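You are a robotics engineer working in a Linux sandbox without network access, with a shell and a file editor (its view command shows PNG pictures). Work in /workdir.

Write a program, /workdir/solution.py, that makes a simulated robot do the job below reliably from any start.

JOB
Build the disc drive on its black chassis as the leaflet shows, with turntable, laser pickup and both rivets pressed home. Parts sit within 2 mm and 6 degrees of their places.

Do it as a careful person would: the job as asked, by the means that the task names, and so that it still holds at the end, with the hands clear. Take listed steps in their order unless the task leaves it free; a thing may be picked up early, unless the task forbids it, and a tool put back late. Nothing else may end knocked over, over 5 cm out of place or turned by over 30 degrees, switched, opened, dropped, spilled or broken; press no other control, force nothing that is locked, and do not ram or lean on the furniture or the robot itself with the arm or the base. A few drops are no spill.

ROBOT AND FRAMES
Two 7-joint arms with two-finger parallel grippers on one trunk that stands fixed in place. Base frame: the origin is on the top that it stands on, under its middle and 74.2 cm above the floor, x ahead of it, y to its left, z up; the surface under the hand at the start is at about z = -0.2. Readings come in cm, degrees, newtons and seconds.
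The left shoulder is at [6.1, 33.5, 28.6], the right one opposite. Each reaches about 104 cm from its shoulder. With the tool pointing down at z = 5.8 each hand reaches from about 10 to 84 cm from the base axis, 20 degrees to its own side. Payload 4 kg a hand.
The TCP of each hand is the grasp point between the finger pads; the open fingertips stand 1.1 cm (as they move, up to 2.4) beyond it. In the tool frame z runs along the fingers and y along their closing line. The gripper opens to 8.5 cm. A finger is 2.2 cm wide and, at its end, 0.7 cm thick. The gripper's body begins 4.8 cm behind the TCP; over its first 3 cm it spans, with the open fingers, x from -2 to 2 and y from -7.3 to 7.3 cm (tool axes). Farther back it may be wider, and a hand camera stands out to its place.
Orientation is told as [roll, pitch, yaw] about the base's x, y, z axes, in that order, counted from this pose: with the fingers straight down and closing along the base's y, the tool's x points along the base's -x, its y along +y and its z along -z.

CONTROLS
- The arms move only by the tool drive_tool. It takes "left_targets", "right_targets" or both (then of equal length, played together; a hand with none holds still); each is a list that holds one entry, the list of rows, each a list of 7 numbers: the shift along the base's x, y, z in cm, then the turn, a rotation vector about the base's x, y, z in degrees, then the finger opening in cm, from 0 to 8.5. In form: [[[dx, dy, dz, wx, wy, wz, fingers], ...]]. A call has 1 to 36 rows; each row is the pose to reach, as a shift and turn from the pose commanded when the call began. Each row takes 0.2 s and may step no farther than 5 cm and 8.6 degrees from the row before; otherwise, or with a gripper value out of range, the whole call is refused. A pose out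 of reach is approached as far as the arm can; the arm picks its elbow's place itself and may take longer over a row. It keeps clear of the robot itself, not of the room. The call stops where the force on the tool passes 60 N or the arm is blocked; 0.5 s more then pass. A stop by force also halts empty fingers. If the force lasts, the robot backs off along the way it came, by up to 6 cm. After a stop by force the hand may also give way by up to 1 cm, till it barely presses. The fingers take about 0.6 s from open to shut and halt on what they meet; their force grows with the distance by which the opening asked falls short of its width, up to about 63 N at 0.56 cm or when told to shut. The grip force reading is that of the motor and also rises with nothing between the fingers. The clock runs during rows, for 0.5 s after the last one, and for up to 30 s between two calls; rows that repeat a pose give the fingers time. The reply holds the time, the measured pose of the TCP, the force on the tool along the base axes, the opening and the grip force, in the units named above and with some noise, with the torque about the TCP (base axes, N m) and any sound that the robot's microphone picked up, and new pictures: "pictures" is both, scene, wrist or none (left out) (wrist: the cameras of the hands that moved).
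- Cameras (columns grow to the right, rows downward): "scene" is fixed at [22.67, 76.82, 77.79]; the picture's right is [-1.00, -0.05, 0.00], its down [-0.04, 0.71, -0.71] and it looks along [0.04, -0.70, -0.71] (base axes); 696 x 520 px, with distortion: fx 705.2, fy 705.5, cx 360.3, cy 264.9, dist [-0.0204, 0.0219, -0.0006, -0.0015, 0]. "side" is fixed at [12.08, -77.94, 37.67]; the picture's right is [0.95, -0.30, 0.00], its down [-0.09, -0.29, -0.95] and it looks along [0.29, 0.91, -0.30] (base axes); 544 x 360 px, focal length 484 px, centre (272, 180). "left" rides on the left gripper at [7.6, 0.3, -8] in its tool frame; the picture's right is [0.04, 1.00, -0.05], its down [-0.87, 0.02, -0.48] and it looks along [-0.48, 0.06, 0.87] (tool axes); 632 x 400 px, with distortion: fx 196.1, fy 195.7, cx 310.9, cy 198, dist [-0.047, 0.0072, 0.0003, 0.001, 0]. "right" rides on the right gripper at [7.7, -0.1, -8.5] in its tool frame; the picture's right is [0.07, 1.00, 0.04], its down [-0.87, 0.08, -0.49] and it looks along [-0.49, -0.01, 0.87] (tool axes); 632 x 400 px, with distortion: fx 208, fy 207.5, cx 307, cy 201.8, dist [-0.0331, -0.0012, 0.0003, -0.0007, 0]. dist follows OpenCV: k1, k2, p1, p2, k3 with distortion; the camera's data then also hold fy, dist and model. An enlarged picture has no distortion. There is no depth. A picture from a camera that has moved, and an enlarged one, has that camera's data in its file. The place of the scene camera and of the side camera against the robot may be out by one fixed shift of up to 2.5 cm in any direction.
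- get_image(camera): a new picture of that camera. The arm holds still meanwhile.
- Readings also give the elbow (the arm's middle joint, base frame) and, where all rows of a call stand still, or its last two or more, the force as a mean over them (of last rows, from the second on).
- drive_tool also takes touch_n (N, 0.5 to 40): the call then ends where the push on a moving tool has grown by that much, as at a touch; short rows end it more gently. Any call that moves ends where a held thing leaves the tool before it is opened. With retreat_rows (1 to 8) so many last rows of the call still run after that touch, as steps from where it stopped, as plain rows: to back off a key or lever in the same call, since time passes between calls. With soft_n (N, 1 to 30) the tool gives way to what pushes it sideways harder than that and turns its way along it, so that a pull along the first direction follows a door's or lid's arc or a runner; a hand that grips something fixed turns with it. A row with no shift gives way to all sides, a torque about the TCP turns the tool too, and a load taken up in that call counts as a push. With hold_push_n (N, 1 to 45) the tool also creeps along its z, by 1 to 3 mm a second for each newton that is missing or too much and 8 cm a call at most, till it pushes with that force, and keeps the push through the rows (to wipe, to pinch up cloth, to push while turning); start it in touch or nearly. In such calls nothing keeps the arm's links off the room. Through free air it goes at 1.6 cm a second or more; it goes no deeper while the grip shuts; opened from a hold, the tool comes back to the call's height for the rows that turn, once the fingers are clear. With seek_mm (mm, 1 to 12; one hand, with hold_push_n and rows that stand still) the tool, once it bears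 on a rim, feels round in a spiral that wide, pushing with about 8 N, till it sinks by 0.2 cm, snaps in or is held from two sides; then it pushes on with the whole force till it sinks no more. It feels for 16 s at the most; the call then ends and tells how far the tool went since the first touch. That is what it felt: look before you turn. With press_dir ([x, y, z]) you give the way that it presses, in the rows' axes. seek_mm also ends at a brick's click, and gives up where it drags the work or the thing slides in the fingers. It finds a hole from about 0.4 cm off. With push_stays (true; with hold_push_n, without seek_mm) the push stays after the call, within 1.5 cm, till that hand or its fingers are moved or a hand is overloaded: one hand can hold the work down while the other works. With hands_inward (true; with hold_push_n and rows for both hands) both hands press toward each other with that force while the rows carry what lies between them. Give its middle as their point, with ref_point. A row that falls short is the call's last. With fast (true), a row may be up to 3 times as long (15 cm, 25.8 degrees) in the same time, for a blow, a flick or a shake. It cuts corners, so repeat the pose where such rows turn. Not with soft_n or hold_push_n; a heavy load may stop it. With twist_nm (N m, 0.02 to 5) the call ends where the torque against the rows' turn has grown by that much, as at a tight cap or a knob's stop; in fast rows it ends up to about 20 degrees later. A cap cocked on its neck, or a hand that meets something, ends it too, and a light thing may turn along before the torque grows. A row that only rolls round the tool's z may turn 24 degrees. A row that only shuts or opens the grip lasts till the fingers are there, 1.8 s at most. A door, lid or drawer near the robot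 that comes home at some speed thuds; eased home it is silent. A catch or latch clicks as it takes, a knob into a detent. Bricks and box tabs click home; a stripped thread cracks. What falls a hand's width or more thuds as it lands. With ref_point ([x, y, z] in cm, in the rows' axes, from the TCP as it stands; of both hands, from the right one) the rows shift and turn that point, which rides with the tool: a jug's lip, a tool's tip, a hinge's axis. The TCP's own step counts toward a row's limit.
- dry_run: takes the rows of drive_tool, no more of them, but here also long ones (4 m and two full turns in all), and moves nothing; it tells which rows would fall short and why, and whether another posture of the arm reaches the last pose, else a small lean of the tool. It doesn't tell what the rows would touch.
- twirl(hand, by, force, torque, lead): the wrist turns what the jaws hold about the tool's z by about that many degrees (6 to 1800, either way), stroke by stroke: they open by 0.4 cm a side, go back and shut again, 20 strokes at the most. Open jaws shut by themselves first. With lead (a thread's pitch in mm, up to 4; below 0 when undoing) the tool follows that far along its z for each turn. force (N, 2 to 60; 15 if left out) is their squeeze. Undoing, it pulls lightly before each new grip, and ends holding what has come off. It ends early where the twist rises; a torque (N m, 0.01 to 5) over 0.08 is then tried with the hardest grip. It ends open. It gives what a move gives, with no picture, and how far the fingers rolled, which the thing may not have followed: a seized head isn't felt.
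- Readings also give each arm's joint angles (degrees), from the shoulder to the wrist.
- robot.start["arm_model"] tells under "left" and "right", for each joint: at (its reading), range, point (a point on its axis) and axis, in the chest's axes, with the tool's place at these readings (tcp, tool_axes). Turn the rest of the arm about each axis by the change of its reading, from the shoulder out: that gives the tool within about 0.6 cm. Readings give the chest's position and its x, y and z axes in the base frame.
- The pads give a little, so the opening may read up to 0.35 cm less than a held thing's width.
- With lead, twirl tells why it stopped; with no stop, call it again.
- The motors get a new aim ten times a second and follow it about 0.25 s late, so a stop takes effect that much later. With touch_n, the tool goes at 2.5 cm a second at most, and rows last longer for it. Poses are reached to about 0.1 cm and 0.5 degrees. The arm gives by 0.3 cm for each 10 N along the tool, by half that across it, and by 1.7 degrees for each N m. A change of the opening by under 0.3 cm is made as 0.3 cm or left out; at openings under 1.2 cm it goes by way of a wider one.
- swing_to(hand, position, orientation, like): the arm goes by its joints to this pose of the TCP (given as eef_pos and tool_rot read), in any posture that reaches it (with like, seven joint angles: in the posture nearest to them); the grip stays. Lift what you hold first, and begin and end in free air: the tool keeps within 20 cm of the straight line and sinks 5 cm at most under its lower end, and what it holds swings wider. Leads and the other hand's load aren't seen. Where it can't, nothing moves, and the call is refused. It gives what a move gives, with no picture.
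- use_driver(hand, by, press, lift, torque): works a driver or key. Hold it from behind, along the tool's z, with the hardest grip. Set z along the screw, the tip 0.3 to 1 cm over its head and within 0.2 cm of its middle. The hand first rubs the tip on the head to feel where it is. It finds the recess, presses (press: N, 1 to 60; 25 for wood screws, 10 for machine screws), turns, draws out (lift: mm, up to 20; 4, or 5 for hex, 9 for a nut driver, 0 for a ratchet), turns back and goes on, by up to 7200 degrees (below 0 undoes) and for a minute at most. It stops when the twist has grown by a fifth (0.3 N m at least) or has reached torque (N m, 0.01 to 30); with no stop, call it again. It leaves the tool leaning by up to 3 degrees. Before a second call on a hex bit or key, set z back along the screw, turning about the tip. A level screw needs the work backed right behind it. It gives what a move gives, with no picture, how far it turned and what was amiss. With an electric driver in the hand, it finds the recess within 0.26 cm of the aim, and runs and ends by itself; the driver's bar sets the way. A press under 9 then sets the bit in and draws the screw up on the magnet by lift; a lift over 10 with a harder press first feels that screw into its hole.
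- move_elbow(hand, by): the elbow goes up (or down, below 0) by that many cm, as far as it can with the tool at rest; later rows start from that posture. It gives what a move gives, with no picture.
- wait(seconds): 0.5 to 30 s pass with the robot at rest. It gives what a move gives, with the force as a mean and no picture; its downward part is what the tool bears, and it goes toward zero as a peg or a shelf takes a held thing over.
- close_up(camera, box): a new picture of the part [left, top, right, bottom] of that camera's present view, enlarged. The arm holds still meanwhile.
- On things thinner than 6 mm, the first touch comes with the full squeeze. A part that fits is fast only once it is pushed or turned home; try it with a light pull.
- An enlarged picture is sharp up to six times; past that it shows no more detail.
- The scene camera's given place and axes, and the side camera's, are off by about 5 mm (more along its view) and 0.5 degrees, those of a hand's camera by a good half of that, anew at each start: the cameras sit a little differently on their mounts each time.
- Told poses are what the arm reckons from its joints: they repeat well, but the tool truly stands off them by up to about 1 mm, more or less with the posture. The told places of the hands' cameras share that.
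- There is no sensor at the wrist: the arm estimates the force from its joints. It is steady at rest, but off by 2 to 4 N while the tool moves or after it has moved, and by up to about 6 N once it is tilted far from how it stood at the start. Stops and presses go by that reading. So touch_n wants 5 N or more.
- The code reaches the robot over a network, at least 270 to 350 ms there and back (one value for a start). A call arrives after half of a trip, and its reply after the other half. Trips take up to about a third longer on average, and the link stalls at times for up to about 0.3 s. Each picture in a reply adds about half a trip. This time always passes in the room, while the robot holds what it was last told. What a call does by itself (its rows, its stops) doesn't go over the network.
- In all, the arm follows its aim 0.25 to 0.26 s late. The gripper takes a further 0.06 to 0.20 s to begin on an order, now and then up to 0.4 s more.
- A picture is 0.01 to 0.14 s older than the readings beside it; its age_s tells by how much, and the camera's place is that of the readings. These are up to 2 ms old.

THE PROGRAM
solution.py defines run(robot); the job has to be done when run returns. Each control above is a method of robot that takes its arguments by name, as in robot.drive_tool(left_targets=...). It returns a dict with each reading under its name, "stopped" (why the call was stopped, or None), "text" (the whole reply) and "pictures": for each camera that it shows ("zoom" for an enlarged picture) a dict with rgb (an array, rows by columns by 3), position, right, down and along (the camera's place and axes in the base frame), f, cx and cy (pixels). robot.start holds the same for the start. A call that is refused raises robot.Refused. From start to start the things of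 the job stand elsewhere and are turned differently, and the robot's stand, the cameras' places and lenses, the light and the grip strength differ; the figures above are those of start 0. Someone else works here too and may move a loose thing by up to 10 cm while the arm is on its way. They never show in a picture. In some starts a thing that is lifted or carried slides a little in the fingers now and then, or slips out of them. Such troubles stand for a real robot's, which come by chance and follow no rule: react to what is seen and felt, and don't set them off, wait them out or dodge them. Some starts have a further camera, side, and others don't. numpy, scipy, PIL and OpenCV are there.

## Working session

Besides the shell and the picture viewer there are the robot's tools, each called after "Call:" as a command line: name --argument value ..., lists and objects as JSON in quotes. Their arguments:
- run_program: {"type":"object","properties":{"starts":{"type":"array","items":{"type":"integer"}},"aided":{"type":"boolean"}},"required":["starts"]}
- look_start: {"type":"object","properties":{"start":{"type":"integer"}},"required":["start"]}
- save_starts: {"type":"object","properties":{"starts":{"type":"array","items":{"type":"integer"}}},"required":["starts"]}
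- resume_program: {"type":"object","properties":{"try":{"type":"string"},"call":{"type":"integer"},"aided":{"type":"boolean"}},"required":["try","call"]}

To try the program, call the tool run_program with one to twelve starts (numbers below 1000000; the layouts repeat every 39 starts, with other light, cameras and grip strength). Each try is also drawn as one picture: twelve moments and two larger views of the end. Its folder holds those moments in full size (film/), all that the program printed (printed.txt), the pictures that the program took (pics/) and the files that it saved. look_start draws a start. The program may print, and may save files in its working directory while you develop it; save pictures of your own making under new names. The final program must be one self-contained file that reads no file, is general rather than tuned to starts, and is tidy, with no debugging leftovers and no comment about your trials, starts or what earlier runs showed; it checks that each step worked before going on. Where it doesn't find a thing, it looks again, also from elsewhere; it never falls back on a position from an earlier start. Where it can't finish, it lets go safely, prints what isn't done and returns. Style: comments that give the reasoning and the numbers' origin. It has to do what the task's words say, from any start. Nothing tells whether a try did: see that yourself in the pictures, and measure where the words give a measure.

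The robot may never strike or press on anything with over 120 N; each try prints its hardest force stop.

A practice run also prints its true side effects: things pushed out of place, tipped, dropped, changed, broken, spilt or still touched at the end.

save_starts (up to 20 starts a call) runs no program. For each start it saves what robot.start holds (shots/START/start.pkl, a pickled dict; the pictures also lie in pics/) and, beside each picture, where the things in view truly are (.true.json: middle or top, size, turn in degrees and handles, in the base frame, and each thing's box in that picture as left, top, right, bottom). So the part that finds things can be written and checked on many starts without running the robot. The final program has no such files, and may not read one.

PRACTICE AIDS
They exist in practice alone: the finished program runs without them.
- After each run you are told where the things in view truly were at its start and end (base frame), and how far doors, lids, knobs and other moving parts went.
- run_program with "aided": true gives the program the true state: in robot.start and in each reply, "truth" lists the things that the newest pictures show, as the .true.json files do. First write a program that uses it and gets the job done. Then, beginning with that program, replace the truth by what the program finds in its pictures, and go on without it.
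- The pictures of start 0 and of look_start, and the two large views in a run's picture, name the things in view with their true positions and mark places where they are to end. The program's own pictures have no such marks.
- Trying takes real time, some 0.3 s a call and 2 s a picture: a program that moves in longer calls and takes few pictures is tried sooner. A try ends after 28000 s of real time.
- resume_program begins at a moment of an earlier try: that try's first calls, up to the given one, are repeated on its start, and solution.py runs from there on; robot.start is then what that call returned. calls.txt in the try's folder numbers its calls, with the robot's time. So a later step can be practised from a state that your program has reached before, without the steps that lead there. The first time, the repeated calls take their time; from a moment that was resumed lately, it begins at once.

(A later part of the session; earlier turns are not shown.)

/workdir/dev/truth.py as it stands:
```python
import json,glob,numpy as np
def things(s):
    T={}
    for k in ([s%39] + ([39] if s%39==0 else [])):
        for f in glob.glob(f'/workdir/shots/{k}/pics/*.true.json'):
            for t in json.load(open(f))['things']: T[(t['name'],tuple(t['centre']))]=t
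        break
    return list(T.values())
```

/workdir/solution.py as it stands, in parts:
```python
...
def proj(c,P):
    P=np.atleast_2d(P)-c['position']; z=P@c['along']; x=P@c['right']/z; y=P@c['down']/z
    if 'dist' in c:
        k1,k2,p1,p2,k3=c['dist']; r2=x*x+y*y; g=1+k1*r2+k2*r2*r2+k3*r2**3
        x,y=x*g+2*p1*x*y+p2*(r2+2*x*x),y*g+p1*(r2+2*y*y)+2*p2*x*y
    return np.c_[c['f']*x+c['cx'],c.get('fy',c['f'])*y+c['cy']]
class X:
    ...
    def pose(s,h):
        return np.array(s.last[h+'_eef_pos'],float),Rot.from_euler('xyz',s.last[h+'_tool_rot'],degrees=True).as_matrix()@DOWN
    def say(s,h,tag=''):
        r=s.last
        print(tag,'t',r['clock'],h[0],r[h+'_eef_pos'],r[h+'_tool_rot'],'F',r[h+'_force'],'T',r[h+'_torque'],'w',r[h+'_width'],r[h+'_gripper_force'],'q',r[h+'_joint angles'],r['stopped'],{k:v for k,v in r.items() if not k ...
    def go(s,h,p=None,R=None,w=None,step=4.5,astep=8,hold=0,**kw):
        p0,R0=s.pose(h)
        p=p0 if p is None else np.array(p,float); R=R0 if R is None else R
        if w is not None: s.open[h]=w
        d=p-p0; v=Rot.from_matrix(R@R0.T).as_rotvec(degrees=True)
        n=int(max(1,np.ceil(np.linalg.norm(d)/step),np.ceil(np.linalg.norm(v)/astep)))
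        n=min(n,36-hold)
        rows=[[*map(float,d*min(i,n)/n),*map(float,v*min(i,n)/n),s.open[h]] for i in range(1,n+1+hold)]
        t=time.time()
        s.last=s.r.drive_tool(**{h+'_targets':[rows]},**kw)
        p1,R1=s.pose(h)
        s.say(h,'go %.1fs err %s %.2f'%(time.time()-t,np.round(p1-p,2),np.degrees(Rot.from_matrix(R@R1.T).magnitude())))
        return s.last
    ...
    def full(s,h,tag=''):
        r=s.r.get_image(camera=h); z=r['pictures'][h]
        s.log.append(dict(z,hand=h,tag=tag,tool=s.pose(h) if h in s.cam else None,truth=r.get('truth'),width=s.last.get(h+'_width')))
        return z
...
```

```bash
cd /workdir
mkdir -p dev/src; cat > dev/src/00_head.py <<'E'
"""Builds the disc drive on its chassis.

Every thing is known as a small solid model. Its pose is measured by fitting the model's edges to
enlarged pictures from the hand cameras, and the same models keep the hands clear of the room.
Lengths are in cm, angles in degrees, forces in N. Poses are 4 x 4 matrices in the base frame.
"""
import itertools

import cv2
import numpy as np
from scipy.optimize import least_squares
from scipy.spatial.transform import Rotation

X, Y, Z = np.eye(3)


# ------------------------------------------------------------------------------------------------
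# Poses
# ------------------------------------------------------------------------------------------------

def unit(v):
    return v / np.maximum(np.linalg.norm(v, axis=-1, keepdims=True), 1e-12)


def norm(v):
    return np.linalg.norm(v, axis=-1)


def shift(v):
    T = np.eye(4)
    T[:3, 3] = v
    return T


def turn(v):
    """The turn by a rotation vector in degrees."""
    T = np.eye(4)
    T[:3, :3] = cv2.Rodrigues(np.radians(np.asarray(v, float)))[0]
    return T


def turn_of(T):
    return Rotation.from_matrix(T[..., :3, :3]).as_rotvec(degrees=True)


def moved(T, by=(0, 0, 0), turned=(0, 0, 0)):
    """T shifted, and turned about its own origin, along the base axes."""
    out = turn(turned) @ T
    out[:3, 3] = T[:3, 3] + by
    return out


def change(A, B):
    """The shift and turn that take pose A to pose B, as six numbers."""
    return np.r_[B[:3, 3] - A[:3, 3], turn_of(B @ inv(A))]


def inv(T):
    return np.linalg.inv(T)


def apply(T, points):
    return np.asarray(points, float) @ T[:3, :3].T + T[:3, 3]


def angle(a, b):
    return np.degrees(np.arccos(np.clip((unit(a) * unit(b)).sum(-1), -1, 1)))


def wrap(degrees):
    return (degrees + 180) % 360 - 180


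def heading(v):
    return np.degrees(np.arctan2(v[..., 1], v[..., 0]))


def swing(a, b):
    """The shortest turn that takes direction a to direction b, as a rotation vector."""
    return unit(np.cross(a, b)) * angle(a, b)
E
cat > dev/src/10_shape.py <<'E'


# ------------------------------------------------------------------------------------------------
# Solid models
# ------------------------------------------------------------------------------------------------

class Shape:
    """A rigid thing made of upright boxes and turned pieces, with points along its edges."""

    def __init__(self, spacing):
        self.spacing = spacing
        self.boxes = np.zeros((0, 6))       # lower corner, upper corner
        self.cones = np.zeros((0, 6))       # x, y, lower radius, upper radius, lower z, upper z
        self.points = np.zeros((0, 3))
        self.tangents = np.zeros((0, 3))

    def line(self, a, b):
        points, tangents = self._along(np.array(a, float), np.array(b, float))
        self.points, self.tangents = np.r_[self.points, points], np.r_[self.tangents, tangents]
        return self

    def _along(self, a, b):
        n = max(1, int(norm(b - a) / self.spacing))
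        return a + np.outer((np.arange(n) + 0.5) / n, b - a), np.tile(unit(b - a), (n, 1))

    def ring(self, r, z, at=(0, 0)):
        a = np.linspace(0, 2 * np.pi, max(12, int(2 * np.pi * r / self.spacing)), endpoint=False)
        self.points = np.r_[self.points, np.c_[at[0] + r * np.cos(a), at[1] + r * np.sin(a), z + 0 * a]]
        self.tangents = np.r_[self.tangents, np.c_[-np.sin(a), np.cos(a), 0 * a]]
        return self

    def rectangle(self, xs, ys, z):
        for x in xs:
            self.line((x, ys[0], z), (x, ys[1], z))
        for y in ys:
            self.line((xs[0], y, z), (xs[1], y, z))
        return self

    def box(self, xs, ys, zs, edges=True):
        self.boxes = np.r_[self.boxes, [[min(xs), min(ys), min(zs), max(xs), max(ys), max(zs)]]]
        if edges:
            for z in zs:
                self.rectangle(xs, ys, z)
            for x, y in itertools.product(xs, ys):
                self.line((x, y, zs[0]), (x, y, zs[1]))
        return self

    def turned(self, profile, at=(0, 0)):
        """A round piece, from its outline as (radius, z) pairs from the bottom up."""
        for (r0, z0), (r1, z1) in zip(profile, profile[1:]):
            if z1 > z0:
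                self.cones = np.r_[self.cones, [[*at, r0, r1, z0, z1]]]
        for r, z in profile:
            self.ring(r, z, at)
        return self

    def edges(self, eye):
        """Points and tangents of all edges, with the flanks of the round pieces as seen from eye."""
        points, tangents = [self.points], [self.tangents]
        for x, y, r0, r1, z0, z1 in self.cones:
            far = np.hypot(eye[0] - x, eye[1] - y)
            cosine = (r0 + (r1 - r0) * (eye[2] - z0) / (z1 - z0)) / max(far, 1e-6)
            if abs(cosine) < 1 and z1 - z0 > 0.15:
                for a in np.arctan2(eye[1] - y, eye[0] - x) + np.array([-1, 1]) * np.arccos(cosine):
                    out = np.array([np.cos(a), np.sin(a), 0])
                    p, t = self._along((x, y, z0) + r0 * out, (x, y, z1) + r1 * out)
                    points.append(p)
                    tangents.append(t)
        return np.concatenate(points), np.concatenate(tangents)

    def hides(self, points, eye, grow=-0.02):
        """Which points the solid hides from eye. It is shrunk a little, so that its own edges show."""
        p = points[:, None]
        d = eye - p
        d = np.where(abs(d) < 1e-9, 1e-9, d)
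        a, b = (self.boxes[:, :3] - grow - p) / d, (self.boxes[:, 3:] + grow - p) / d
        enter, leave = np.minimum(a, b).max(2), np.maximum(a, b).min(2)
        hidden = (np.maximum(enter, 0) < np.minimum(leave, 1)).any(1)

        c = self.cones
        off = p[..., :2] - c[:, :2]
        dd, od = (d[..., :2] ** 2).sum(2), (off * d[..., :2]).sum(2)
        root = np.sqrt(np.maximum(od ** 2 - dd * ((off ** 2).sum(2) - (c[:, 2:4].min(1) + grow) ** 2), 0))
        a, b = (c[:, 4] - grow - p[..., 2]) / d[..., 2], (c[:, 5] + grow - p[..., 2]) / d[..., 2]
        enter = np.maximum((-od - root) / dd, np.minimum(a, b))
        leave = np.minimum((-od + root) / dd, np.maximum(a, b))
        return hidden | (np.maximum(enter, 0) < np.minimum(leave, 1)).any(1)

    def distance(self, points):
        """The signed distance of points from the solid."""
        p, b, c = points[:, None], self.boxes, self.cones
        best = np.full(len(points), np.inf)
        for out in (np.maximum(b[:, :3] - p, p - b[:, 3:]),
                    np.stack([norm(p[..., :2] - c[:, :2]) - c[:, 2:4].max(1),
                              np.maximum(c[:, 4] - p[..., 2], p[..., 2] - c[:, 5])], 2)):
            each = norm(np.maximum(out, 0)) + np.minimum(out.max(2), 0)
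            best = np.minimum(best, each.min(1, initial=np.inf))
        return best

    def bounds(self):
        c, r = self.cones, self.cones[:, 2:4].max(1, keepdims=True)
        corners = np.r_[self.boxes[:, :3], self.boxes[:, 3:],
                        np.c_[c[:, :2] - r, c[:, 4]], np.c_[c[:, :2] + r, c[:, 5]]]
        return corners.min(0), corners.max(0)


class Body:
    """A shape at a pose and a size."""

    def __init__(self, shape, pose, size=1.0):
        self.shape, self.pose, self.size = shape, pose, size

    def at(self, pose):
        return Body(self.shape, pose, self.size)

    def world(self, points):
        return apply(self.pose, np.asarray(points, float) * self.size)

    def local(self, points):
        return (points - self.pose[:3, 3]) @ self.pose[:3, :3] / self.size

    @property
    def middle(self):
        return self.world(np.mean(self.shape.bounds(), 0))

    @property
    def radius(self):
        low, high = self.shape.bounds()
        return self.size * norm(high - low) / 2

    @property
    def lowest(self):
        return self.world(self.shape.points)[:, 2].min()

    def distance(self, points, far=np.inf):
        """Signed distances; points more than far outside the bounds get a quick lower limit."""
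        p = self.local(points)
        low, high = self.shape.bounds()
        out = np.maximum(low - p, p - high).max(-1) * self.size
        near = out < far
        if near.any():
            out[near] = self.shape.distance(p[near]) * self.size
        return out
E
cat > dev/src/30_vision.py <<'E'


# ------------------------------------------------------------------------------------------------
# Pictures, and fitting models to them
# ------------------------------------------------------------------------------------------------

class Picture:
    """A picture without distortion, with the camera's pose and the things that may block its view."""

    def __init__(self, rgb, camera, f, centre, blockers=()):
        self.rgb, self.camera, self.f, self.centre = rgb, camera, f, np.array(centre, float)
        self.blockers = list(blockers)
        self._tensor = None

    @property
    def eye(self):
        return self.camera[:3, 3]

    def project(self, points):
        p = (points - self.eye) @ self.camera[:3, :3]
        return self.f * p[..., :2] / np.maximum(p[..., 2:], 0.1) + self.centre

    def rays(self, pixels):
        p = (np.asarray(pixels, float) - self.centre) / self.f
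        return p @ self.camera[:3, :2].T + self.camera[:3, 2]

    def on_plane(self, pixels, point, normal=Z):
        rays = self.rays(pixels)
        return self.eye + rays * np.asarray((point - self.eye) @ normal / (rays @ normal))[..., None]

    def pixels_per_cm(self, point):
        return self.f / max((point - self.eye) @ self.camera[:3, 2], 1.0)

    def contains(self, pixels, margin=2):
        return ((pixels > margin) & (pixels < np.array(self.rgb.shape[1::-1]) - 1 - margin)).all(-1)

    def cut(self, point, radius, per_cm):
        """The surroundings of a point, brought down to at most per_cm pixels to the cm."""
        have = self.pixels_per_cm(point)
        k = min(1.0, per_cm / have)
        limit = np.array(self.rgb.shape[1::-1])
        low = np.clip(self.project(point) - radius * have, 0, limit - 16 / k).astype(int)
        high = np.clip(self.project(point) + radius * have, low + 16 / k, limit).astype(int)
        rgb = cv2.resize(self.rgb[low[1]:high[1], low[0]:high[0]], None, fx=k, fy=k, interpolation=cv2.INTER_AREA)
        return Picture(rgb, self.camera, self.f * k, (self.centre - low + 0.5) * k - 0.5, self.blockers)

    @property
    def tensor(self):
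        """For each pixel the squared colour gradient, and its direction as a doubled angle.

        The doubled angle makes dark-to-light and light-to-dark edges alike: with glare a grey part
        can be either against its ground. The unit is the weakest gradient that counts as an edge.
        """
        if self._tensor is None:
            image = cv2.GaussianBlur(16 * np.sqrt(self.rgb.astype(np.float32) + 10), (0, 0), 0.8)
            gx = cv2.Scharr(image, cv2.CV_32F, 1, 0, scale=1 / 32)
            gy = cv2.Scharr(image, cv2.CV_32F, 0, 1, scale=1 / 32)
            xx, yy, xy = (np.einsum('ijk,ijk->ij', a, b) for a, b in ((gx, gx), (gy, gy), (gx, gy)))
            grain = np.percentile((xx + yy)[::3, ::3], 30)
            self._tensor = np.dstack([xx + yy, xx - yy, 2 * xy]) / np.float32(2.0 + 5 * min(grain, 4.0))
        return self._tensor

    def outline(self, body):
        """The body's edges as this picture should show them: points, their pixels and normals."""
        eye = body.local(self.eye)
        points, tangents = body.shape.edges(eye)
        world = body.world(points)
        keep = np.flatnonzero(self.contains(self.project(world)))
        keep = keep[~body.shape.hides(points[keep], eye)]
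        for other in self.blockers:
            keep = keep[~other.shape.hides(other.local(world[keep]), other.local(self.eye))]
        world = world[keep]
        pixels = self.project(world)
        along = unit(self.project(world + 0.01 * tangents[keep] @ body.pose[:3, :3].T) - pixels)
        return world, pixels, np.c_[-along[:, 1], along[:, 0]]

    def edges_across(self, pixels, normals, reach):
        """Edges met along each normal: their offsets in pixels and their strengths from 0 to 1."""
        steps = np.arange(-reach - 1, reach + 2, dtype=np.float32)
        where = (pixels[:, None] + steps[:, None] * normals[:, None]).astype(np.float32)
        t = cv2.remap(self.tensor, where, None, cv2.INTER_CUBIC)
        cos2, sin2 = doubled(normals).T
        aligned = t[..., 1] * cos2[:, None] + t[..., 2] * sin2[:, None]
        slope = np.sqrt(np.maximum(t[..., 0] + aligned, 0))
        a, b, c = slope[:, :-2], slope[:, 1:-1], slope[:, 2:]
        strength = np.clip(aligned / (abs(t[..., 0]) + 1), 0, 1)[:, 1:-1] ** 2 * ((b > a) & (b >= c))
        return steps[1:-1] + np.clip((c - a) / (2 * np.maximum(2 * b - a - c, 1e-6)), -0.5, 0.5), strength


def doubled(normals):
    return np.c_[normals[:, 0] ** 2 - normals[:, 1] ** 2, 2 * normals[:, 0] * normals[:, 1]]


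def slide(picture, body, reach, normal=Z):
    """Slides a body by up to reach in a plane, to where its outline matches best: (match, body)."""
    _, pixels, normals = picture.outline(body)
    if len(pixels) < 12:
        return 0.0, body
    t = picture.tensor
    r = int(reach * picture.pixels_per_cm(body.middle)) + 1
    pixels = np.rint(pixels).astype(int)
    low, high = pixels.min(0), pixels.max(0) + 1
    template = np.zeros((*(high - low)[::-1], 2), np.float32)
    np.add.at(template, (pixels[:, 1] - low[1], pixels[:, 0] - low[0]), doubled(normals) / len(pixels))
    t = np.pad(t, ((r, r), (r, r), (0, 0)))[low[1]:high[1] + 2 * r, low[0]:high[0] + 2 * r]
    _, best, _, where = cv2.minMaxLoc(cv2.matchTemplate(t[..., 1:] / (t[..., :1] + 4), template, cv2.TM_CCORR))
    middle = body.middle
    to = picture.on_plane(picture.project(middle) + where - r, middle, normal)
    return best, body.at(moved(body.pose, to - middle))


class Fit:
    """A body laid over pictures. match is the share of its edges that the pictures show."""

    def __init__(self, body, match=0.0, information=None):
        self.body, self.match, self.information = body, match, information


def fit(pictures, body, freedom, reach=0.25, expected=None, axes=np.eye(3)):
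    """Refines a body's pose till its edges lie on those of the pictures.

    freedom gives the standard deviations of the shift and turn from the expected pose, along axes.
    Each edge point looks for its edge within a distance that shrinks from reach to about a pixel.
    """
    expected = body.pose if expected is None else expected
    root = np.kron(np.eye(2), axes) / np.asarray(freedom, float)
    prior = root @ root.T
    for reaches in ((reach, 0.7 * reach, 0.5 * reach), (0.35 * reach, 0.25 * reach, 0.18 * reach), (0.12 * reach, 0, 0)):
        views = []
        for picture in pictures:
            world, pixels, normals = picture.outline(body)
            if len(world) < 12:
                continue
            per_cm = picture.pixels_per_cm(body.middle)
            # How far each edge point moves along its normal, in pixels, per cm and per degree.
            depth = (world - picture.eye) @ picture.camera[:3, 2]
            lean = ((pixels - picture.centre) * normals).sum(1)
            slope = np.c_[picture.f * normals, -lean] @ picture.camera[:3, :3].T / depth[:, None]
            jacobian = np.c_[slope, np.radians(np.cross(world - body.pose[:3, 3], slope))]
            views.append((per_cm, jacobian, *picture.edges_across(pixels, normals, int(2 * reaches[0] * per_cm) + 3)))
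        if not views:
            return Fit(body)
        step, drift = np.zeros(6), change(expected, body.pose)
        for r in reaches:
            information, pull, shown = np.zeros((6, 6)), np.zeros(6), []
            for per_cm, jacobian, offsets, strength in views:
                width = max(r * per_cm, 0.015 * per_cm, 1.0)
                weights = strength * np.exp(-0.5 * ((offsets - (jacobian @ step)[:, None]) / width) ** 2)
                best = (np.arange(len(weights)), weights.argmax(1))
                shown.append(weights[best])
                # Neighbouring points share their errors, so a picture counts as 40 readings at most.
                w = weights[best] * min(1.0, 40 / len(weights)) / (0.5 * width) ** 2
                information += (jacobian.T * w) @ jacobian
                pull += (jacobian.T * w) @ offsets[best]
            step = np.linalg.solve(information + prior, pull - prior @ drift)
        body = body.at(moved(body.pose, step[:3], step[3:]))
    return Fit(body, float(np.concatenate(shown).mean()), information)
E
cat > dev/lib.py <<'E'
# dev loader: everything from src + helpers
import glob,pickle,sys,os,time,json
for _f in sorted(glob.glob('/workdir/dev/src/*.py')): exec(compile(open(_f).read(),_f,'exec'))
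np.set_printoptions(precision=2,suppress=True,linewidth=170)
sys.path.insert(0,'/workdir/dev')
from truth import things
def cam_of(z):
    T=np.eye(4); U,_,V=np.linalg.svd(np.c_[z['right'],z['down'],z['along']]); T[:3,:3]=U@V; T[:3,3]=z['position']; return T
def pic_of(z): return Picture(z['rgb'],cam_of(z),z['f'],(z['cx']-0.5,z['cy']-0.5))
def draw(p,bodies,k=1,label='',crop=None):
    im=cv2.resize(np.ascontiguousarray(p.rgb[...,::-1]),None,fx=k,fy=k,interpolation=cv2.INTER_CUBIC); allp=[]
    for i,b in enumerate(bodies):
        _,px,_=p.outline(b); px=(px+.5)*k-.5; allp.append(px)
        for u in np.rint(px).astype(int): im[u[1],u[0]]=[(255,0,255),(0,0,255),(255,255,0),(0,255,255)][i%4]
    if crop is not None and len(allp) and len(allp[0]):
        a=np.concatenate(allp); lo=np.maximum(a.min(0)-crop,0).astype(int); hi=(a.max(0)+crop).astype(int); im=im[lo[1]:hi[1],lo[0]:hi[0]].copy()
    cv2.putText(im,label,(2,11),0,0.4,(255,0,255),1); return im
def sheet(ims,cols,name='/workdir/view/m.png'):
    h=max(i.shape[0] for i in ims); w=max(i.shape[1] for i in ims)
    ims=[np.pad(i,((0,h-i.shape[0]),(0,w-i.shape[1]),(0,0))) for i in ims]
    while len(ims)%cols: ims.append(np.zeros_like(ims[0]))
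    cv2.imwrite(name,np.vstack([np.hstack(ims[i:i+cols]) for i in range(0,len(ims),cols)]))
def tri(ps,us):
    A=np.zeros((3,3));b=np.zeros(3)
    for p,u in zip(ps,us):
        d=unit(p.rays(u)); M=np.eye(3)-np.outer(d,d); A+=M; b+=M@p.eye
    return np.linalg.solve(A,b)
if os.path.exists('/workdir/view/m.png'): os.remove('/workdir/view/m.png')
E
cat > dev/t.py <<'E'
exec(open('/workdir/dev/lib.py').read())
L=pickle.load(open('runs/004_start3/log.pkl','rb')); P=[pic_of(z) for z in L]
C=shift([29.4,3.6,0.7])@turn([0,0,-92])
D=dict(large=((213,57),(180,288)),double=((287,17),(133,232)),pulley=((366,51),(143,172)),nl=((258,178),(274,261)),fl=((358,173),(264,172)),nr=((282,362),(482,251)),fr=((363,355),(492,162)),motor=((423,108),(197,94)),
 nt1=((141,200),(281,366)),nt2=((191,197),(277,335)),nt3=((204,286),(361,331)),nt4=((162,288),(361,360)),nh=((172,244),(320,349)),npin=((162,218),(291,358)),
 ft1=((428,183),(250,114)),ft2=((470,180),(245,68)),ft3=((462,267),(359,65)),ft4=((426,270),(358,111)),fh=((446,227),(303,90)),fp=((447,262),(342,91)))
for k,v in D.items(): print(k,apply(inv(C),tri([P[5],P[9]],v)),end='; ')
print()
for u in ((12,53),(572,38),(525,318),(104,346)): print(apply(inv(C),P[9].on_plane(u,np.array([0,0,2.0]))),end=' ')
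print()
F=shift([34.5,-14.7,.7])@turn([0,0,87])
for k,u,z in (('c',(110,122),.2),('c',(490,107),.2),('c',(138,261),.2),('c',(472,242),.2),('h',(148,141),.2),('h',(455,128),.2),('h',(166,244),.2),('h',(444,228),.2),('fl',(176,134),1.2),('fl',(430,122),1.2),('fl',(197,282),1.2),('fl',(419,269),1.2),('mot',(397,197),1.),('motr',(435,197),1.),('sp',(402,215),1.8),('sled',(211,166),1.),('sled',(292,164),1.),('sled',(218,246),1.),('sled',(295,243),1.),('pin',(237,195),1.6),('pin',(242,238),1.6),('bar',(165,166),.8),('bar',(187,243),.8),('bar',(330,157),.8),('bar',(339,235),.8)):
    print(k,apply(inv(F),P[12].on_plane(u,np.array([0,0,.7+z]))),end=' ')
print()
F=shift([18,-13.5,.7])@turn([0,0,-178])
for k,u,z in (('c',(85,163),.2),('c',(513,115),.2),('c',(123,278),.2),('c',(509,232),.2),('h',(128,189),.2),('H',(138,221),.2),('H',(479,180),.2),('h',(478,211),.2),('big',(264,200),.2),('big',(355,198),.2),('fl',(158,171),1.1),('fl',(443,138),1.1),('fl',(190,285),1.1),('fl',(445,255),1.1)):
    print(k,apply(inv(F),P[14].on_plane(u,np.array([0,0,.7+z]))),end=' ')
E
python3 dev/t.py
```

```text
large [-6.22 -3.14  2.99]; double [-7.42 -0.29  3.32]; pulley [-6.25  2.34  4.  ]; nl [-1.87 -1.99  3.37]; fl [-1.85  1.97  3.54]; nr [ 7.27 -2.05  3.45]; fr [7.28 1.91 3.42]; motor [-4.08  4.78  2.59]; nt1 [-1.89 -5.93  5.53]; nt2 [-1.9  -4.18  5.67]; nt3 [ 1.6  -4.32  5.7 ]; nt4 [ 1.6  -5.92  5.6 ]; nh [-0.15 -5.21  5.53]; npin [-1.37 -5.16  6.05]; ft1 [-1.86  4.41  5.43]; ft2 [-1.88  5.87  5.58]; ft3 [1.72 5.84 5.52]; ft4 [1.69 4.4  5.55]; fh [-0.09  5.12  5.52]; fp [1.15 5.1  6.04]; 
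[-11.04   6.46   1.3 ] [10.77  6.35  1.3 ] [10.77 -7.1   1.3 ] [-11.22  -7.02   1.3 ] 
c [ 5.78 -2.72  0.2 ] c [-5.39 -2.62  0.2 ] c [5.84 2.66 0.2 ] c [-5.36  2.74  0.2 ] h [ 4.81 -2.    0.2 ] h [-4.37 -1.93  0.2 ] h [4.84 2.   0.2 ] h [-4.33  2.04  0.2 ] fl [ 3.74 -2.84  1.2 ] fl [-3.33 -2.83  1.2 ] fl [3.81 2.74 1.2 ] fl [-3.33  2.81  1.2 ] mot [-2.53 -0.05  1.  ] motr [-3.71  0.03  1.  ] sp [-2.55 -0.03  1.8 ] sled [ 2.94 -1.57  1.  ] sled [ 0.62 -1.49  1.  ] sled [3.04 1.48 1.  ] sled [0.65 1.55 1.  ] pin [ 2.21 -0.94  1.6 ] pin [2.2  0.67 1.6 ] bar [ 4.29 -1.51  0.8 ] bar [4.02 1.47 0.8 ] bar [-0.51 -1.52  0.8 ] bar [-0.75  1.52  0.8 ] 
c [-2.16 -6.42  0.2 ] c [-2.02  6.06  0.2 ] c [ 2.37 -6.51  0.2 ] c [2.49 6.08 0.2 ] h [-1.07 -5.47  0.2 ] H [ 0.16 -5.48  0.2 ] H [0.21 5.07 0.2 ] h [1.44 5.05 0.2 ] big [-0.05 -1.58  0.2 ] big [0.31 1.19 0.2 ] fl [-2.19 -4.14  1.1 ] fl [-2.13  3.79  1.1 ] fl [ 2.14 -4.17  1.1 ] fl [2.24 3.77 1.1 ] 
```

```bash
cd /workdir; cat > dev/src/40_arm.py <<'E'


# ------------------------------------------------------------------------------------------------
# The hand and the arm
# ------------------------------------------------------------------------------------------------

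DOWN = np.diag([-1.0, 1, -1, 1])                # the tool's axes at zero roll, pitch and yaw
UPPER_ARM, FOREARM, WRIST = 42.08, 31.44, 30.95  # between the joints of arm_model, and on to the TCP
PAD_WIDTH, PAD_THICK, PAD_LENGTH = 2.2, 0.72, 3.75
WIDEST = 8.5


class Trouble(Exception):
    """A step didn't go as planned."""


def fingertip(opening):
    """How far the tips stand beyond the TCP: they swing on 5.7 cm links, from 2.4 shut to 1.1 open."""
    return 2.4 + 5.7 * (np.sqrt(1 - (opening / 11.4 - 0.103) ** 2) - 1)


def hand_shape(opening):
    """The hand as its own camera sees it. Only the pads have edges; the rest just blocks the view."""
    shape, gap, tip = Shape(0.1), opening / 2, fingertip(opening)
    for side in (-1, 1):
        for half, ys, zs in ((PAD_WIDTH / 2, (0, PAD_THICK), (tip - PAD_LENGTH, tip)),
                             (0.8, (0, 1.5), (tip - 4, tip - 0.85)),
                             (1.4, (0, 3.2), (-9, tip - 3.7)),
                             (2.0, (-1.0, 1.4), (-8, tip - 3.85))):
            shape.box((-half, half), side * (gap + np.array(ys)), zs, edges=zs[1] == tip)
    return shape.box((-2, 2), (-4, 4), (-12, -4.8), edges=False)


def hand_balls(opening, camera):
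    """The hand and wrist as balls (x, y, z, radius) in the tool frame, for keeping clear of things."""
    gap, tip = opening / 2, fingertip(opening)
    knuckle = np.array([5.5, -6.35]) + opening / WIDEST * np.array([0.7, -2.35])
    r = PAD_THICK / 2
    finger = [(x, gap + r, tip - z, r) for x in (-0.74, -0.25, 0.25, 0.74) for z in (r, 0.9, 1.5, 2.3, 3.2)]
    finger += [(x, gap + 0.92, tip - z, 0.55) for x in (-0.3, 0.3) for z in (1.4, 2.1, 2.9)]
    finger += [(x, gap + 0.75, tip - 4.45, 0.7) for x in (-1.35, -0.45, 0.45, 1.35)]
    finger += [(x, gap / 2 + 1.05, tip / 2 - 6.1, 1.0) for x in (-1.1, 1.1)]
    finger += [(x, gap + 2.55, tip - 5.1, 0.8) for x in (-0.7, 0.7)]
    finger += [(0, gap + 1.6, tip - 4.2, 0.95), (0, *knuckle, 1.5),
               (0, *(knuckle + (gap + 2.55, tip - 5.1)) / 2, 1.5)]
    balls = [(x, side * y, z, r) for side in (-1, 1) for x, y, z, r in finger]
    balls += [(0, 0, -9, 4), (0, 0, -12, 4.3), (0, 0, -15, 4.8), (0, 0, -19, 5.2), (0, 0, -24, 5.8), (0, 0, -30, 7)]
    balls += [(*apply(camera, (0, 0, -1.2)), 3.3), (5, 0, -12, 2.5)]
    return np.array(balls)


class Arm:
    def __init__(self, robot, side):
        self.robot, self.side = robot, side
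        start = robot.start
        model = start['arm_model'][side]
        self.shoulder = np.add(start['chest position'], (*model['point'][0][:2], model['point'][1][2]))
        self.sign = 1 if side == 'left' else -1
        self.note(start)
        self.opening = WIDEST       # as asked for; width is as measured
        self.held = None            # the body in the fingers, in the tool frame
        self.lens = start['pictures'].get(side) or robot.get_image(camera=side)['pictures'][side]
        self.told_mount = inv(self.pose) @ camera_pose(self.lens)
        self.mount = self.told_mount

    def note(self, reply):
        self.reply = reply
        self.pose = shift(reply[self.side + '_eef_pos'])
        self.pose[:3, :3] = Rotation.from_euler('xyz', reply[self.side + '_tool_rot'], degrees=True).as_matrix()
        self.pose = self.pose @ DOWN
        self.width = reply[self.side + '_width']
        self.force = np.array(reply[self.side + '_force'])
        self.joints = np.array(reply[self.side + '_joint angles'])
        self.elbow = np.array(reply[self.side + '_elbow'])

    # Reach

    def wrist(self, poses):
        return poses[..., :3, 3] - WRIST * poses[..., :3, 2]

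    def high_elbow(self, poses):
        """Where the elbow is for these tool poses when it stands as high as it can."""
        out = self.wrist(poses) - self.shoulder
        far, along = norm(out)[..., None], unit(out)
        ahead = (UPPER_ARM ** 2 - FOREARM ** 2 + far ** 2) / (2 * far)
        rise = np.sqrt(np.maximum(UPPER_ARM ** 2 - ahead ** 2, 0))
        return self.shoulder + ahead * along + rise * unit(Z - along * along[..., 2:])

    def slack(self, poses):
        """By how many degrees the joints stay inside their ranges at these poses, with a high elbow.

        The wrist is also kept from lying straight or bending backward, where it might flip over.
        """
        wrist, elbow, pointing = self.wrist(poses), self.high_elbow(poses), poses[..., :3, 2]
        out, forearm = wrist - self.shoulder, unit(wrist - elbow)
        bend = np.degrees(np.arccos(np.clip((norm(out) ** 2 - UPPER_ARM ** 2 - FOREARM ** 2)
                                            / (2 * UPPER_ARM * FOREARM), -1, 1)))
        hinge = np.cross(forearm, pointing)
        pitch = angle(forearm, pointing)
        return np.min([145 - bend, (bend - 8) / 3, 117 - pitch, pitch - 8,
                       (120 - angle(hinge, np.cross(Z, out))) / 2,
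                       (168 - angle(hinge, -poses[..., :3, 1])) / 2,
                       norm(out[..., :2]) - 15], axis=0)

    def coordinates(self, pose):
        """A tool pose as position, lean and yaw. The yaw counts on from the middle of the last joint's
        range, so that a straight line between two such sets never runs through that joint's stop."""
        lean = swing(-Z, pose[:3, 2])
        middle = heading(self.wrist(pose) - self.shoulder) + 180
        yaw = heading(-(turn(-lean) @ pose)[:3, 0])
        return np.r_[pose[:3, 3], lean[:2], middle + wrap(yaw - middle)]

    @staticmethod
    def pose_at(c):
        return shift(c[:3]) @ turn((c[3], c[4], 0)) @ turn(c[5] * Z) @ DOWN

    def steps(self, corners, cm, degrees):
        """Poses along straight lines through corners, no farther apart than cm and degrees."""
        poses = []
        for a, b in zip(corners, corners[1:]):
            d = b - a
            n = int(np.ceil(max(norm(d[:3]) / cm, (norm(d[3:5]) + abs(d[5])) / degrees) - 1e-6))
            poses += [self.pose_at(a + d * (i + 1) / n) for i in range(n)]
        return np.array(poses or [self.pose_at(corners[-1])])

    # Controls

    def drive(self, poses, **options):
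        """Runs through these poses; tells why it stopped early, if it did.

        Rows count from the commanded pose. Reckoning them from the measured one instead takes out
        whatever the arm stands off its command.
        """
        origin = self.pose
        for first in range(0, len(poses), 36):
            batch = poses[first:first + 36]
            rows = [[*map(float, change(origin, pose)), float(self.opening)] for pose in batch]
            self.note(self.robot.drive_tool(**{self.side + '_targets': [rows]}, **options))
            if self.reply['stopped']:
                return self.reply['stopped']
            origin = batch[-1]
        return None

    def straight(self, pose, cm=4.0, **options):
        d = change(self.pose, pose)
        n = int(max(norm(d[:3]) / cm, norm(d[3:]) / 8)) + 1
        return self.drive([moved(self.pose, *np.split(d * (i + 1) / n, 2)) for i in range(n)], **options)

    def fingers(self, opening):
        self.opening = float(np.clip(opening, 0, WIDEST))
        self.note(self.robot.drive_tool(**{self.side + '_targets': [[[0, 0, 0, 0, 0, 0, self.opening]]]}))

    def raise_elbow(self):
        """The elbow drifts sideways as the tool turns, while slack() counts on a high one."""
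        sag = self.high_elbow(self.pose)[2] - self.elbow[2]
        if sag > 4:
            self.note(self.robot.move_elbow(hand=self.side, by=float(sag)))

    def look(self, point, radius):
        """An enlarged picture that shows at least radius round a point, or None if it is out of view."""
        told = self.pose @ self.told_mount
        zoom = close_up(self.robot, self.side, self.lens, told, point, radius)
        if zoom is None:
            return None
        self.pose = camera_pose(zoom) @ inv(self.told_mount)    # told to more digits than tool_rot
        picture = picture_of(zoom, self.pose @ self.mount)
        picture.blockers.append(Body(hand_shape(self.width), self.pose))
        return picture


def camera_pose(data):
    u, _, v = np.linalg.svd(np.c_[data['right'], data['down'], data['along']])
    T = shift(data['position'])
    T[:3, :3] = u @ v
    return T


def picture_of(zoom, camera):
    return Picture(zoom['rgb'], camera, zoom['f'], (zoom['cx'] - 0.5, zoom['cy'] - 0.5))


def close_up(robot, name, lens, camera, point, radius):
    """Asks a camera for the part of its view round a point, enlarged six times at most."""
    p = apply(inv(camera), point)
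    size = np.array(lens['rgb'].shape[1::-1])
    if p[2] < 0.4 * norm(p):
        return None
    xy = p[:2] / p[2]
    k1, k2 = lens['dist'][:2] if 'dist' in lens else (0, 0)
    middle = lens['f'] * xy * (1 + k1 * (xy @ xy) + k2 * (xy @ xy) ** 2) + (lens['cx'], lens['cy'])
    if (middle < 0).any() or (middle > size).any():
        return None
    half = size / 2 * np.clip(2 * radius * lens['f'] / p[2] * np.hypot(1, xy[1]) / size[1], 1 / 6, 1)
    middle = np.clip(middle, half, size - half)
    box = [int(v) for v in np.rint(np.r_[middle - half, middle + half])]
    return robot.close_up(camera=name, box=box)['pictures']['zoom']
E
cat > dev/trace.py <<'E'


# ---- dev tracing (not part of the final program) ----
import pickle as _pickle, time as _time
_LOG=[]; _TXT=open('log.txt','w'); _T0=_time.time()
def dbg(*a):
    print(*[np.round(x,2).tolist() if isinstance(x,(np.ndarray,float,np.floating)) else x for x in a],file=_TXT,flush=True)
class _Tr:
    def __init__(s,r): s.r=r; s.start=r.start; s.Refused=r.Refused; s.n=0; s.clock=0
    def __getattr__(s,k):
        def f(**kw):
            try: r=getattr(s.r,k)(**kw)
            except s.Refused as e: dbg('   REFUSED',k,e); raise
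            s.n+=1
            if k in('close_up','get_image'): return r
            if k=='dry_run': dbg('  #%d dry'%s.n,r['text'][:300]); return r
            h=kw.get('hand') or ('left' if 'left_targets' in kw else 'right'); rows=kw.get(h+'_targets',[[[]]])[0]; s.clock=r['clock']
            ex={a:b for a,b in r.items() if not a.startswith(('left','right','chest','text','clock','pictures','truth','stopped','stops so'))}
            dbg('  #%d %.0f/%.0fs'%(s.n,r['clock'],_time.time()-_T0),h[0],k[:5],len(rows),{a:b for a,b in kw.items() if 'targets' not in a and a!='hand'} or '',r[h+'_eef_pos'],r[h+'_tool_rot'],'F',r[h+'_force'],'w',r[h+'_width'],r[h+'_gripper_force'],'q',[int(v) for v in r[h+'_joint angles']],(r['stopped'] or '')[:160],ex or '')
            return r
        return f
_look=Arm.look
def _look2(self,point,radius,*a,**k):
    p=_look(self,point,radius,*a,**k)
    if p is not None:
        p.index=len(_LOG)
        _LOG.append(dict(n=self.robot.n,side=self.side,pose=self.pose,told=self.told_mount,mount=self.mount,f=p.f,centre=p.centre,png=cv2.imencode('.png',p.rgb)[1],width=self.width,point=np.array(point),tag=_TAG[0]))
    return p
_TAG=['']
Arm.look=_look2
_run=run
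def run(robot):
    try: _run(_Tr(robot))
    finally: _pickle.dump(_LOG,open('log.pkl','wb'))
E
cat >> dev/lib.py <<'E'
def load(run):
    L=pickle.load(open(glob.glob(f'/workdir/runs/{run}*/log.pkl')[0],'rb')); P=[]
    for z in L:
        p=Picture(cv2.imdecode(z['png'],1),z['pose']@z['mount'],z['f'],z['centre'],[Body(hand_shape(z['width']),z['pose'])]); p.z=z; p.tag=z['tag']; P.append(p)
    return P
E
cat > dev/x1.py <<'E'
def run(robot):
    l,r=Arm(robot,'left'),Arm(robot,'right')
    def go(a,p,R,w=None,**k):
        if w is not None: a.opening=w
        a.drive(a.steps([a.coordinates(a.pose),a.coordinates(shift(p)@R)],*((6,16) if k.get('fast') else (4.5,8))),**k); a.raise_elbow()
    def look(a,p,rad,tag): _TAG[0]=tag; a.look(np.array(p,float),rad)
    yw=lambda y: turn(y*Z)@DOWN
    items=[('double gear',[40.3,19.9],2.3,1.5,4,90),('pulley',[16,3.5],2.1,1.5,4,90),('turntable',[27.3,-19.6],1.1,2.8,5,90),('frame',[34.5,-14.7],1.0,5.7,7.5,87),('bridge',[18,-13.5],1.0,4.4,7,92),('pickup',[12.2,11.6],1.0,2.4,4.5,36)]
    Ro=turn(60*X)@yw(-90)
    go(r,[42,-20,34],yw(-90),fast=True); go(r,[30,-60,34],yw(-180),fast=True)
    go(l,[36,20,34],yw(90),fast=True)
    for n,xy,zt,w,wo,yaw in items:
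        R=yw(yaw); z=zt+fingertip(w)
        go(l,[*xy,20],R,wo); go(l,[*xy,z+4],R); look(l,[*xy,zt],3 if w<4 else 6,n)
        l.straight(shift([*xy,z])@R,1,touch_n=8); l.fingers(w-.4); go(l,[*xy,20],R)
        look(l,[*xy,20-fingertip(w)],3 if w<4 else 6,n+' held')
        for tilt in (30,80):
            Rh=turn(-tilt*X)@yw(90); P=np.array([40,4,33.])
            go(l,P-Rh[:3,2]*fingertip(w),Rh)
            if tilt==30: go(r,P-Ro[:3,:3]@np.array([7.6,0,8.]),Ro,fast=True)
            look(r,P,2.2 if w<4 else 5,n+' tilt%d'%tilt)
        go(r,[42,-48,32],yw(-120),fast=True)
        go(l,[36,10,25],R)
        go(l,[*xy,20],R); go(l,[*xy,z+1],R);l.straight(shift([*xy,z])@R,1,touch_n=8); l.fingers(wo); go(l,[*xy,20],R)
    P=np.array([40,8,33.])
    go(l,P,turn(-30*X)@yw(90))
    go(r,P+[0,4,7]-Ro[:3,:3]@np.array([7.6,0,30.]),Ro)
    for yaw,w in((90,8.5),(90,1.5),(180,1.5)):
        Rh=turn(-30*X)@yw(yaw)
        go(l,P,Rh); l.fingers(w); look(r,P-Rh[:3,2]*4,7.5,'grip'); _LOG[-1]['other']=(l.pose,l.width,l.mount)
        if w==1.5: look(r,P-Rh[:3,2]*13,17,'grip'); _LOG[-1]['other']=(l.pose,l.width,l.mount)
E
cat dev/src/*.py dev/x1.py dev/trace.py > solution.py
```

```text
(no output)
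```

Call:
run_program --starts '[3]' --aided true

```text
start 3: the program ran to its end; ended at 255 s after 137 calls; force stops 0; side effects: none; picture: runs/007_start3/film.png
truly, at the start (base frame, cm): rubber damper middle [19.9, 21.1, 1.4], turned -44.0 degrees; rubber damper middle [16.6, 32.4, 1.4], turned -163.0 degrees; rubber damper middle [23.7, 34.7, 0.5], turned 123.0 degrees; rubber damper middle [13.5, 35.2, 0.5], turned 54.0 degrees; motor frame middle [34.5, -14.7, 1.6], turned 87.0 degrees; large gear middle [38.2, 29.2, 1.6], turned 146.0 degrees; double gear middle [40.3, 19.9, 1.9], turned 71.0 degrees; belt pulley middle [16.0, 3.5, 1.8], turned 128.0 degrees; clamp bridge middle [18.0, -13.5, 1.2], turned -178.0 degrees; disc clamper middle [31.4, 18.9, 1.7], turned -13.0 degrees; laser pickup middle [12.2, 11.6, 0.9], turned -54.0 degrees; disc turntable middle [27.3, -19.6, 1.3], turned -129.0 degrees; push rivet middle [19.1, 16.5, 1.3], turned -99.0 degrees; push rivet middle [10.9, -17.7, 0.4], turned -124.0 degrees; disc drive leaflet middle [55.5, 2.7, 13.7], turned -92.0 degrees; drive chassis middle [29.4, 3.6, 3.7], turned -92.0 degrees
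truly, at the end (base frame, cm): rubber damper middle [19.9, 21.1, 1.4], turned -44.0 degrees; rubber damper middle [16.6, 32.4, 1.4], turned -163.0 degrees; rubber damper middle [23.7, 34.7, 0.5], turned 123.0 degrees; rubber damper middle [13.5, 35.2, 0.5], turned 54.0 degrees; motor frame middle [34.5, -14.7, 1.6], turned 87.0 degrees; large gear middle [38.2, 29.2, 1.6], turned 146.0 degrees; double gear middle [40.2, 19.9, 1.9], turned 72.0 degrees; belt pulley middle [16.0, 3.5, 1.8], turned 128.0 degrees; clamp bridge middle [18.0, -13.5, 1.2], turned -178.0 degrees; disc clamper middle [31.4, 18.9, 1.7], turned -13.0 degrees; laser pickup middle [12.1, 11.4, 0.9], turned -56.0 degrees; disc turntable middle [27.3, -19.5, 1.3], turned -128.0 degrees; push rivet middle [19.2, 16.4, 1.3], turned -15.0 degrees; push rivet middle [10.9, -17.7, 0.4], turned -124.0 degrees; disc drive leaflet middle [55.5, 2.7, 13.7], turned -92.0 degrees; drive chassis middle [29.4, 3.6, 3.7], turned -92.0 degrees
```

```bash
cd /workdir; head -12 runs/007_start3/log.txt | cut -c1-200; tail -1 runs/007_start3/log.txt | cut -c1-100; cat > dev/t.py <<'E'
exec(open('/workdir/dev/lib.py').read())
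P=load('007'); ims=[]
for i,p in enumerate(P):
    if 'tilt' in p.tag or p.tag in('frame held','bridge held','turntable held'):
        im=cv2.resize(p.rgb[...,::-1],(380,240),interpolation=cv2.INTER_AREA); cv2.putText(im,f'{i} {p.tag}',(2,11),0,.4,(255,0,255)); ims.append(im)
    if p.tag=='grip':
        T,w,m=p.z['other']; im=p.rgb[...,::-1].copy()
        for b in hand_balls(w,m):
            c=apply(T,b[:3]); cv2.circle(im,tuple(int(v) for v in p.project(c)),int(b[3]*p.pixels_per_cm(c)),(0,255,0),1)
        ims.append(cv2.resize(im,(380,240),interpolation=cv2.INTER_AREA))
sheet(ims,5)
E
python3 dev/t.py
```

```text
  #1 2/1s r drive 6 {'fast': True} [42.02, -20.05, 34.05] [0.1, 0.3, -90.4] F [0.4, -0.7, 1.2] w 8.5 0.0 q [35, 9, 19, 90, -3, 80, 74]  
  #2 4/2s r drive 7 {'fast': True} [29.88, -60.04, 33.95] [0.1, -0.2, 179.9] F [1.3, -1.2, -1.1] w 8.5 0.1 q [0, 9, 58, 94, -7, 80, 58]  
  #3 9/5s l drive 17 {'fast': True} [36.08, 19.96, 34.04] [0.0, -0.1, 89.5] F [-1.3, -1.7, 0.0] w 8.5 0.1 q [-42, 25, -93, 96, 25, 85, 37]  
  #4 11/6s l drive 4  [40.22, 19.92, 19.91] [-0.1, 0.1, 90.1] F [0.0, -1.4, -0.3] w 4.06 0.2 q [-29, 36, -76, 108, 38, 66, 28]  
  #5 13/7s l move_ 1 {'by': 6.396790401052861} [40.21, 19.92, 19.98] [-0.2, 0.0, 90.6] F [-0.6, -0.3, -0.4] w 4.06 0.0 q [-1, 17, -27, 109, 9, 55, 58]  
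  #6 15/8s l drive 3  [40.29, 19.91, 8.64] [0.2, 0.3, 89.8] F [-0.2, -0.5, 0.8] w 4.06 0.0 q [4, 29, -21, 118, 17, 34, 52]  
  #8 18/10s l drive 4 {'touch_n': 8} [40.26, 19.93, 4.79] [0.0, -0.1, 89.8] F [-0.3, -1.1, 0.0] w 4.06 0.1 q [8, 34, -17, 120, 21, 28, 48]  
  #9 20/13s l drive 1  [40.25, 19.95, 4.8] [-0.1, -0.1, 89.8] F [-0.5, -1.3, 0.3] w 1.4 24.5 q [8, 34, -17, 120, 21, 27, 48]  
  #10 22/15s l drive 4  [40.31, 19.88, 19.95] [-0.1, -0.2, 90.3] F [-1.2, -0.2, -0.5] w 1.4 24.0 q [0, 17, -26, 109, 9, 55, 58]  
  #12 24/17s l drive 5  [40.02, 5.25, 34.98] [0.1, 29.5, 89.8] F [-1.1, -0.1, 0.1] w 1.4 24.0 q [-10, 11, -36, 96, -22, 64, 73]  
  #13 28/20s r drive 10 {'fast': True} [40.05, -6.61, 30.41] [0.4, 59.9, -89.3] F [0.4, -0.7, -0.1] w 8.5 0.0 q [18, 17, 23, 120, -70, 76, 135]  
  #15 31/23s l drive 7  [39.91, 6.32, 33.52] [1.2, 80.1, 91.1] F [-0.5, -2.7, -0.3] w 1.4 23.9 q [-36, 33, -41, 123, -72, 63, 145]  
  #135 254/203s l drive 1  [39.95, 7.89, 33.02] [29.8, 0.3, 180.0] F [-0.7, -1.0, -0.8] w 1.52 0.0 q
```

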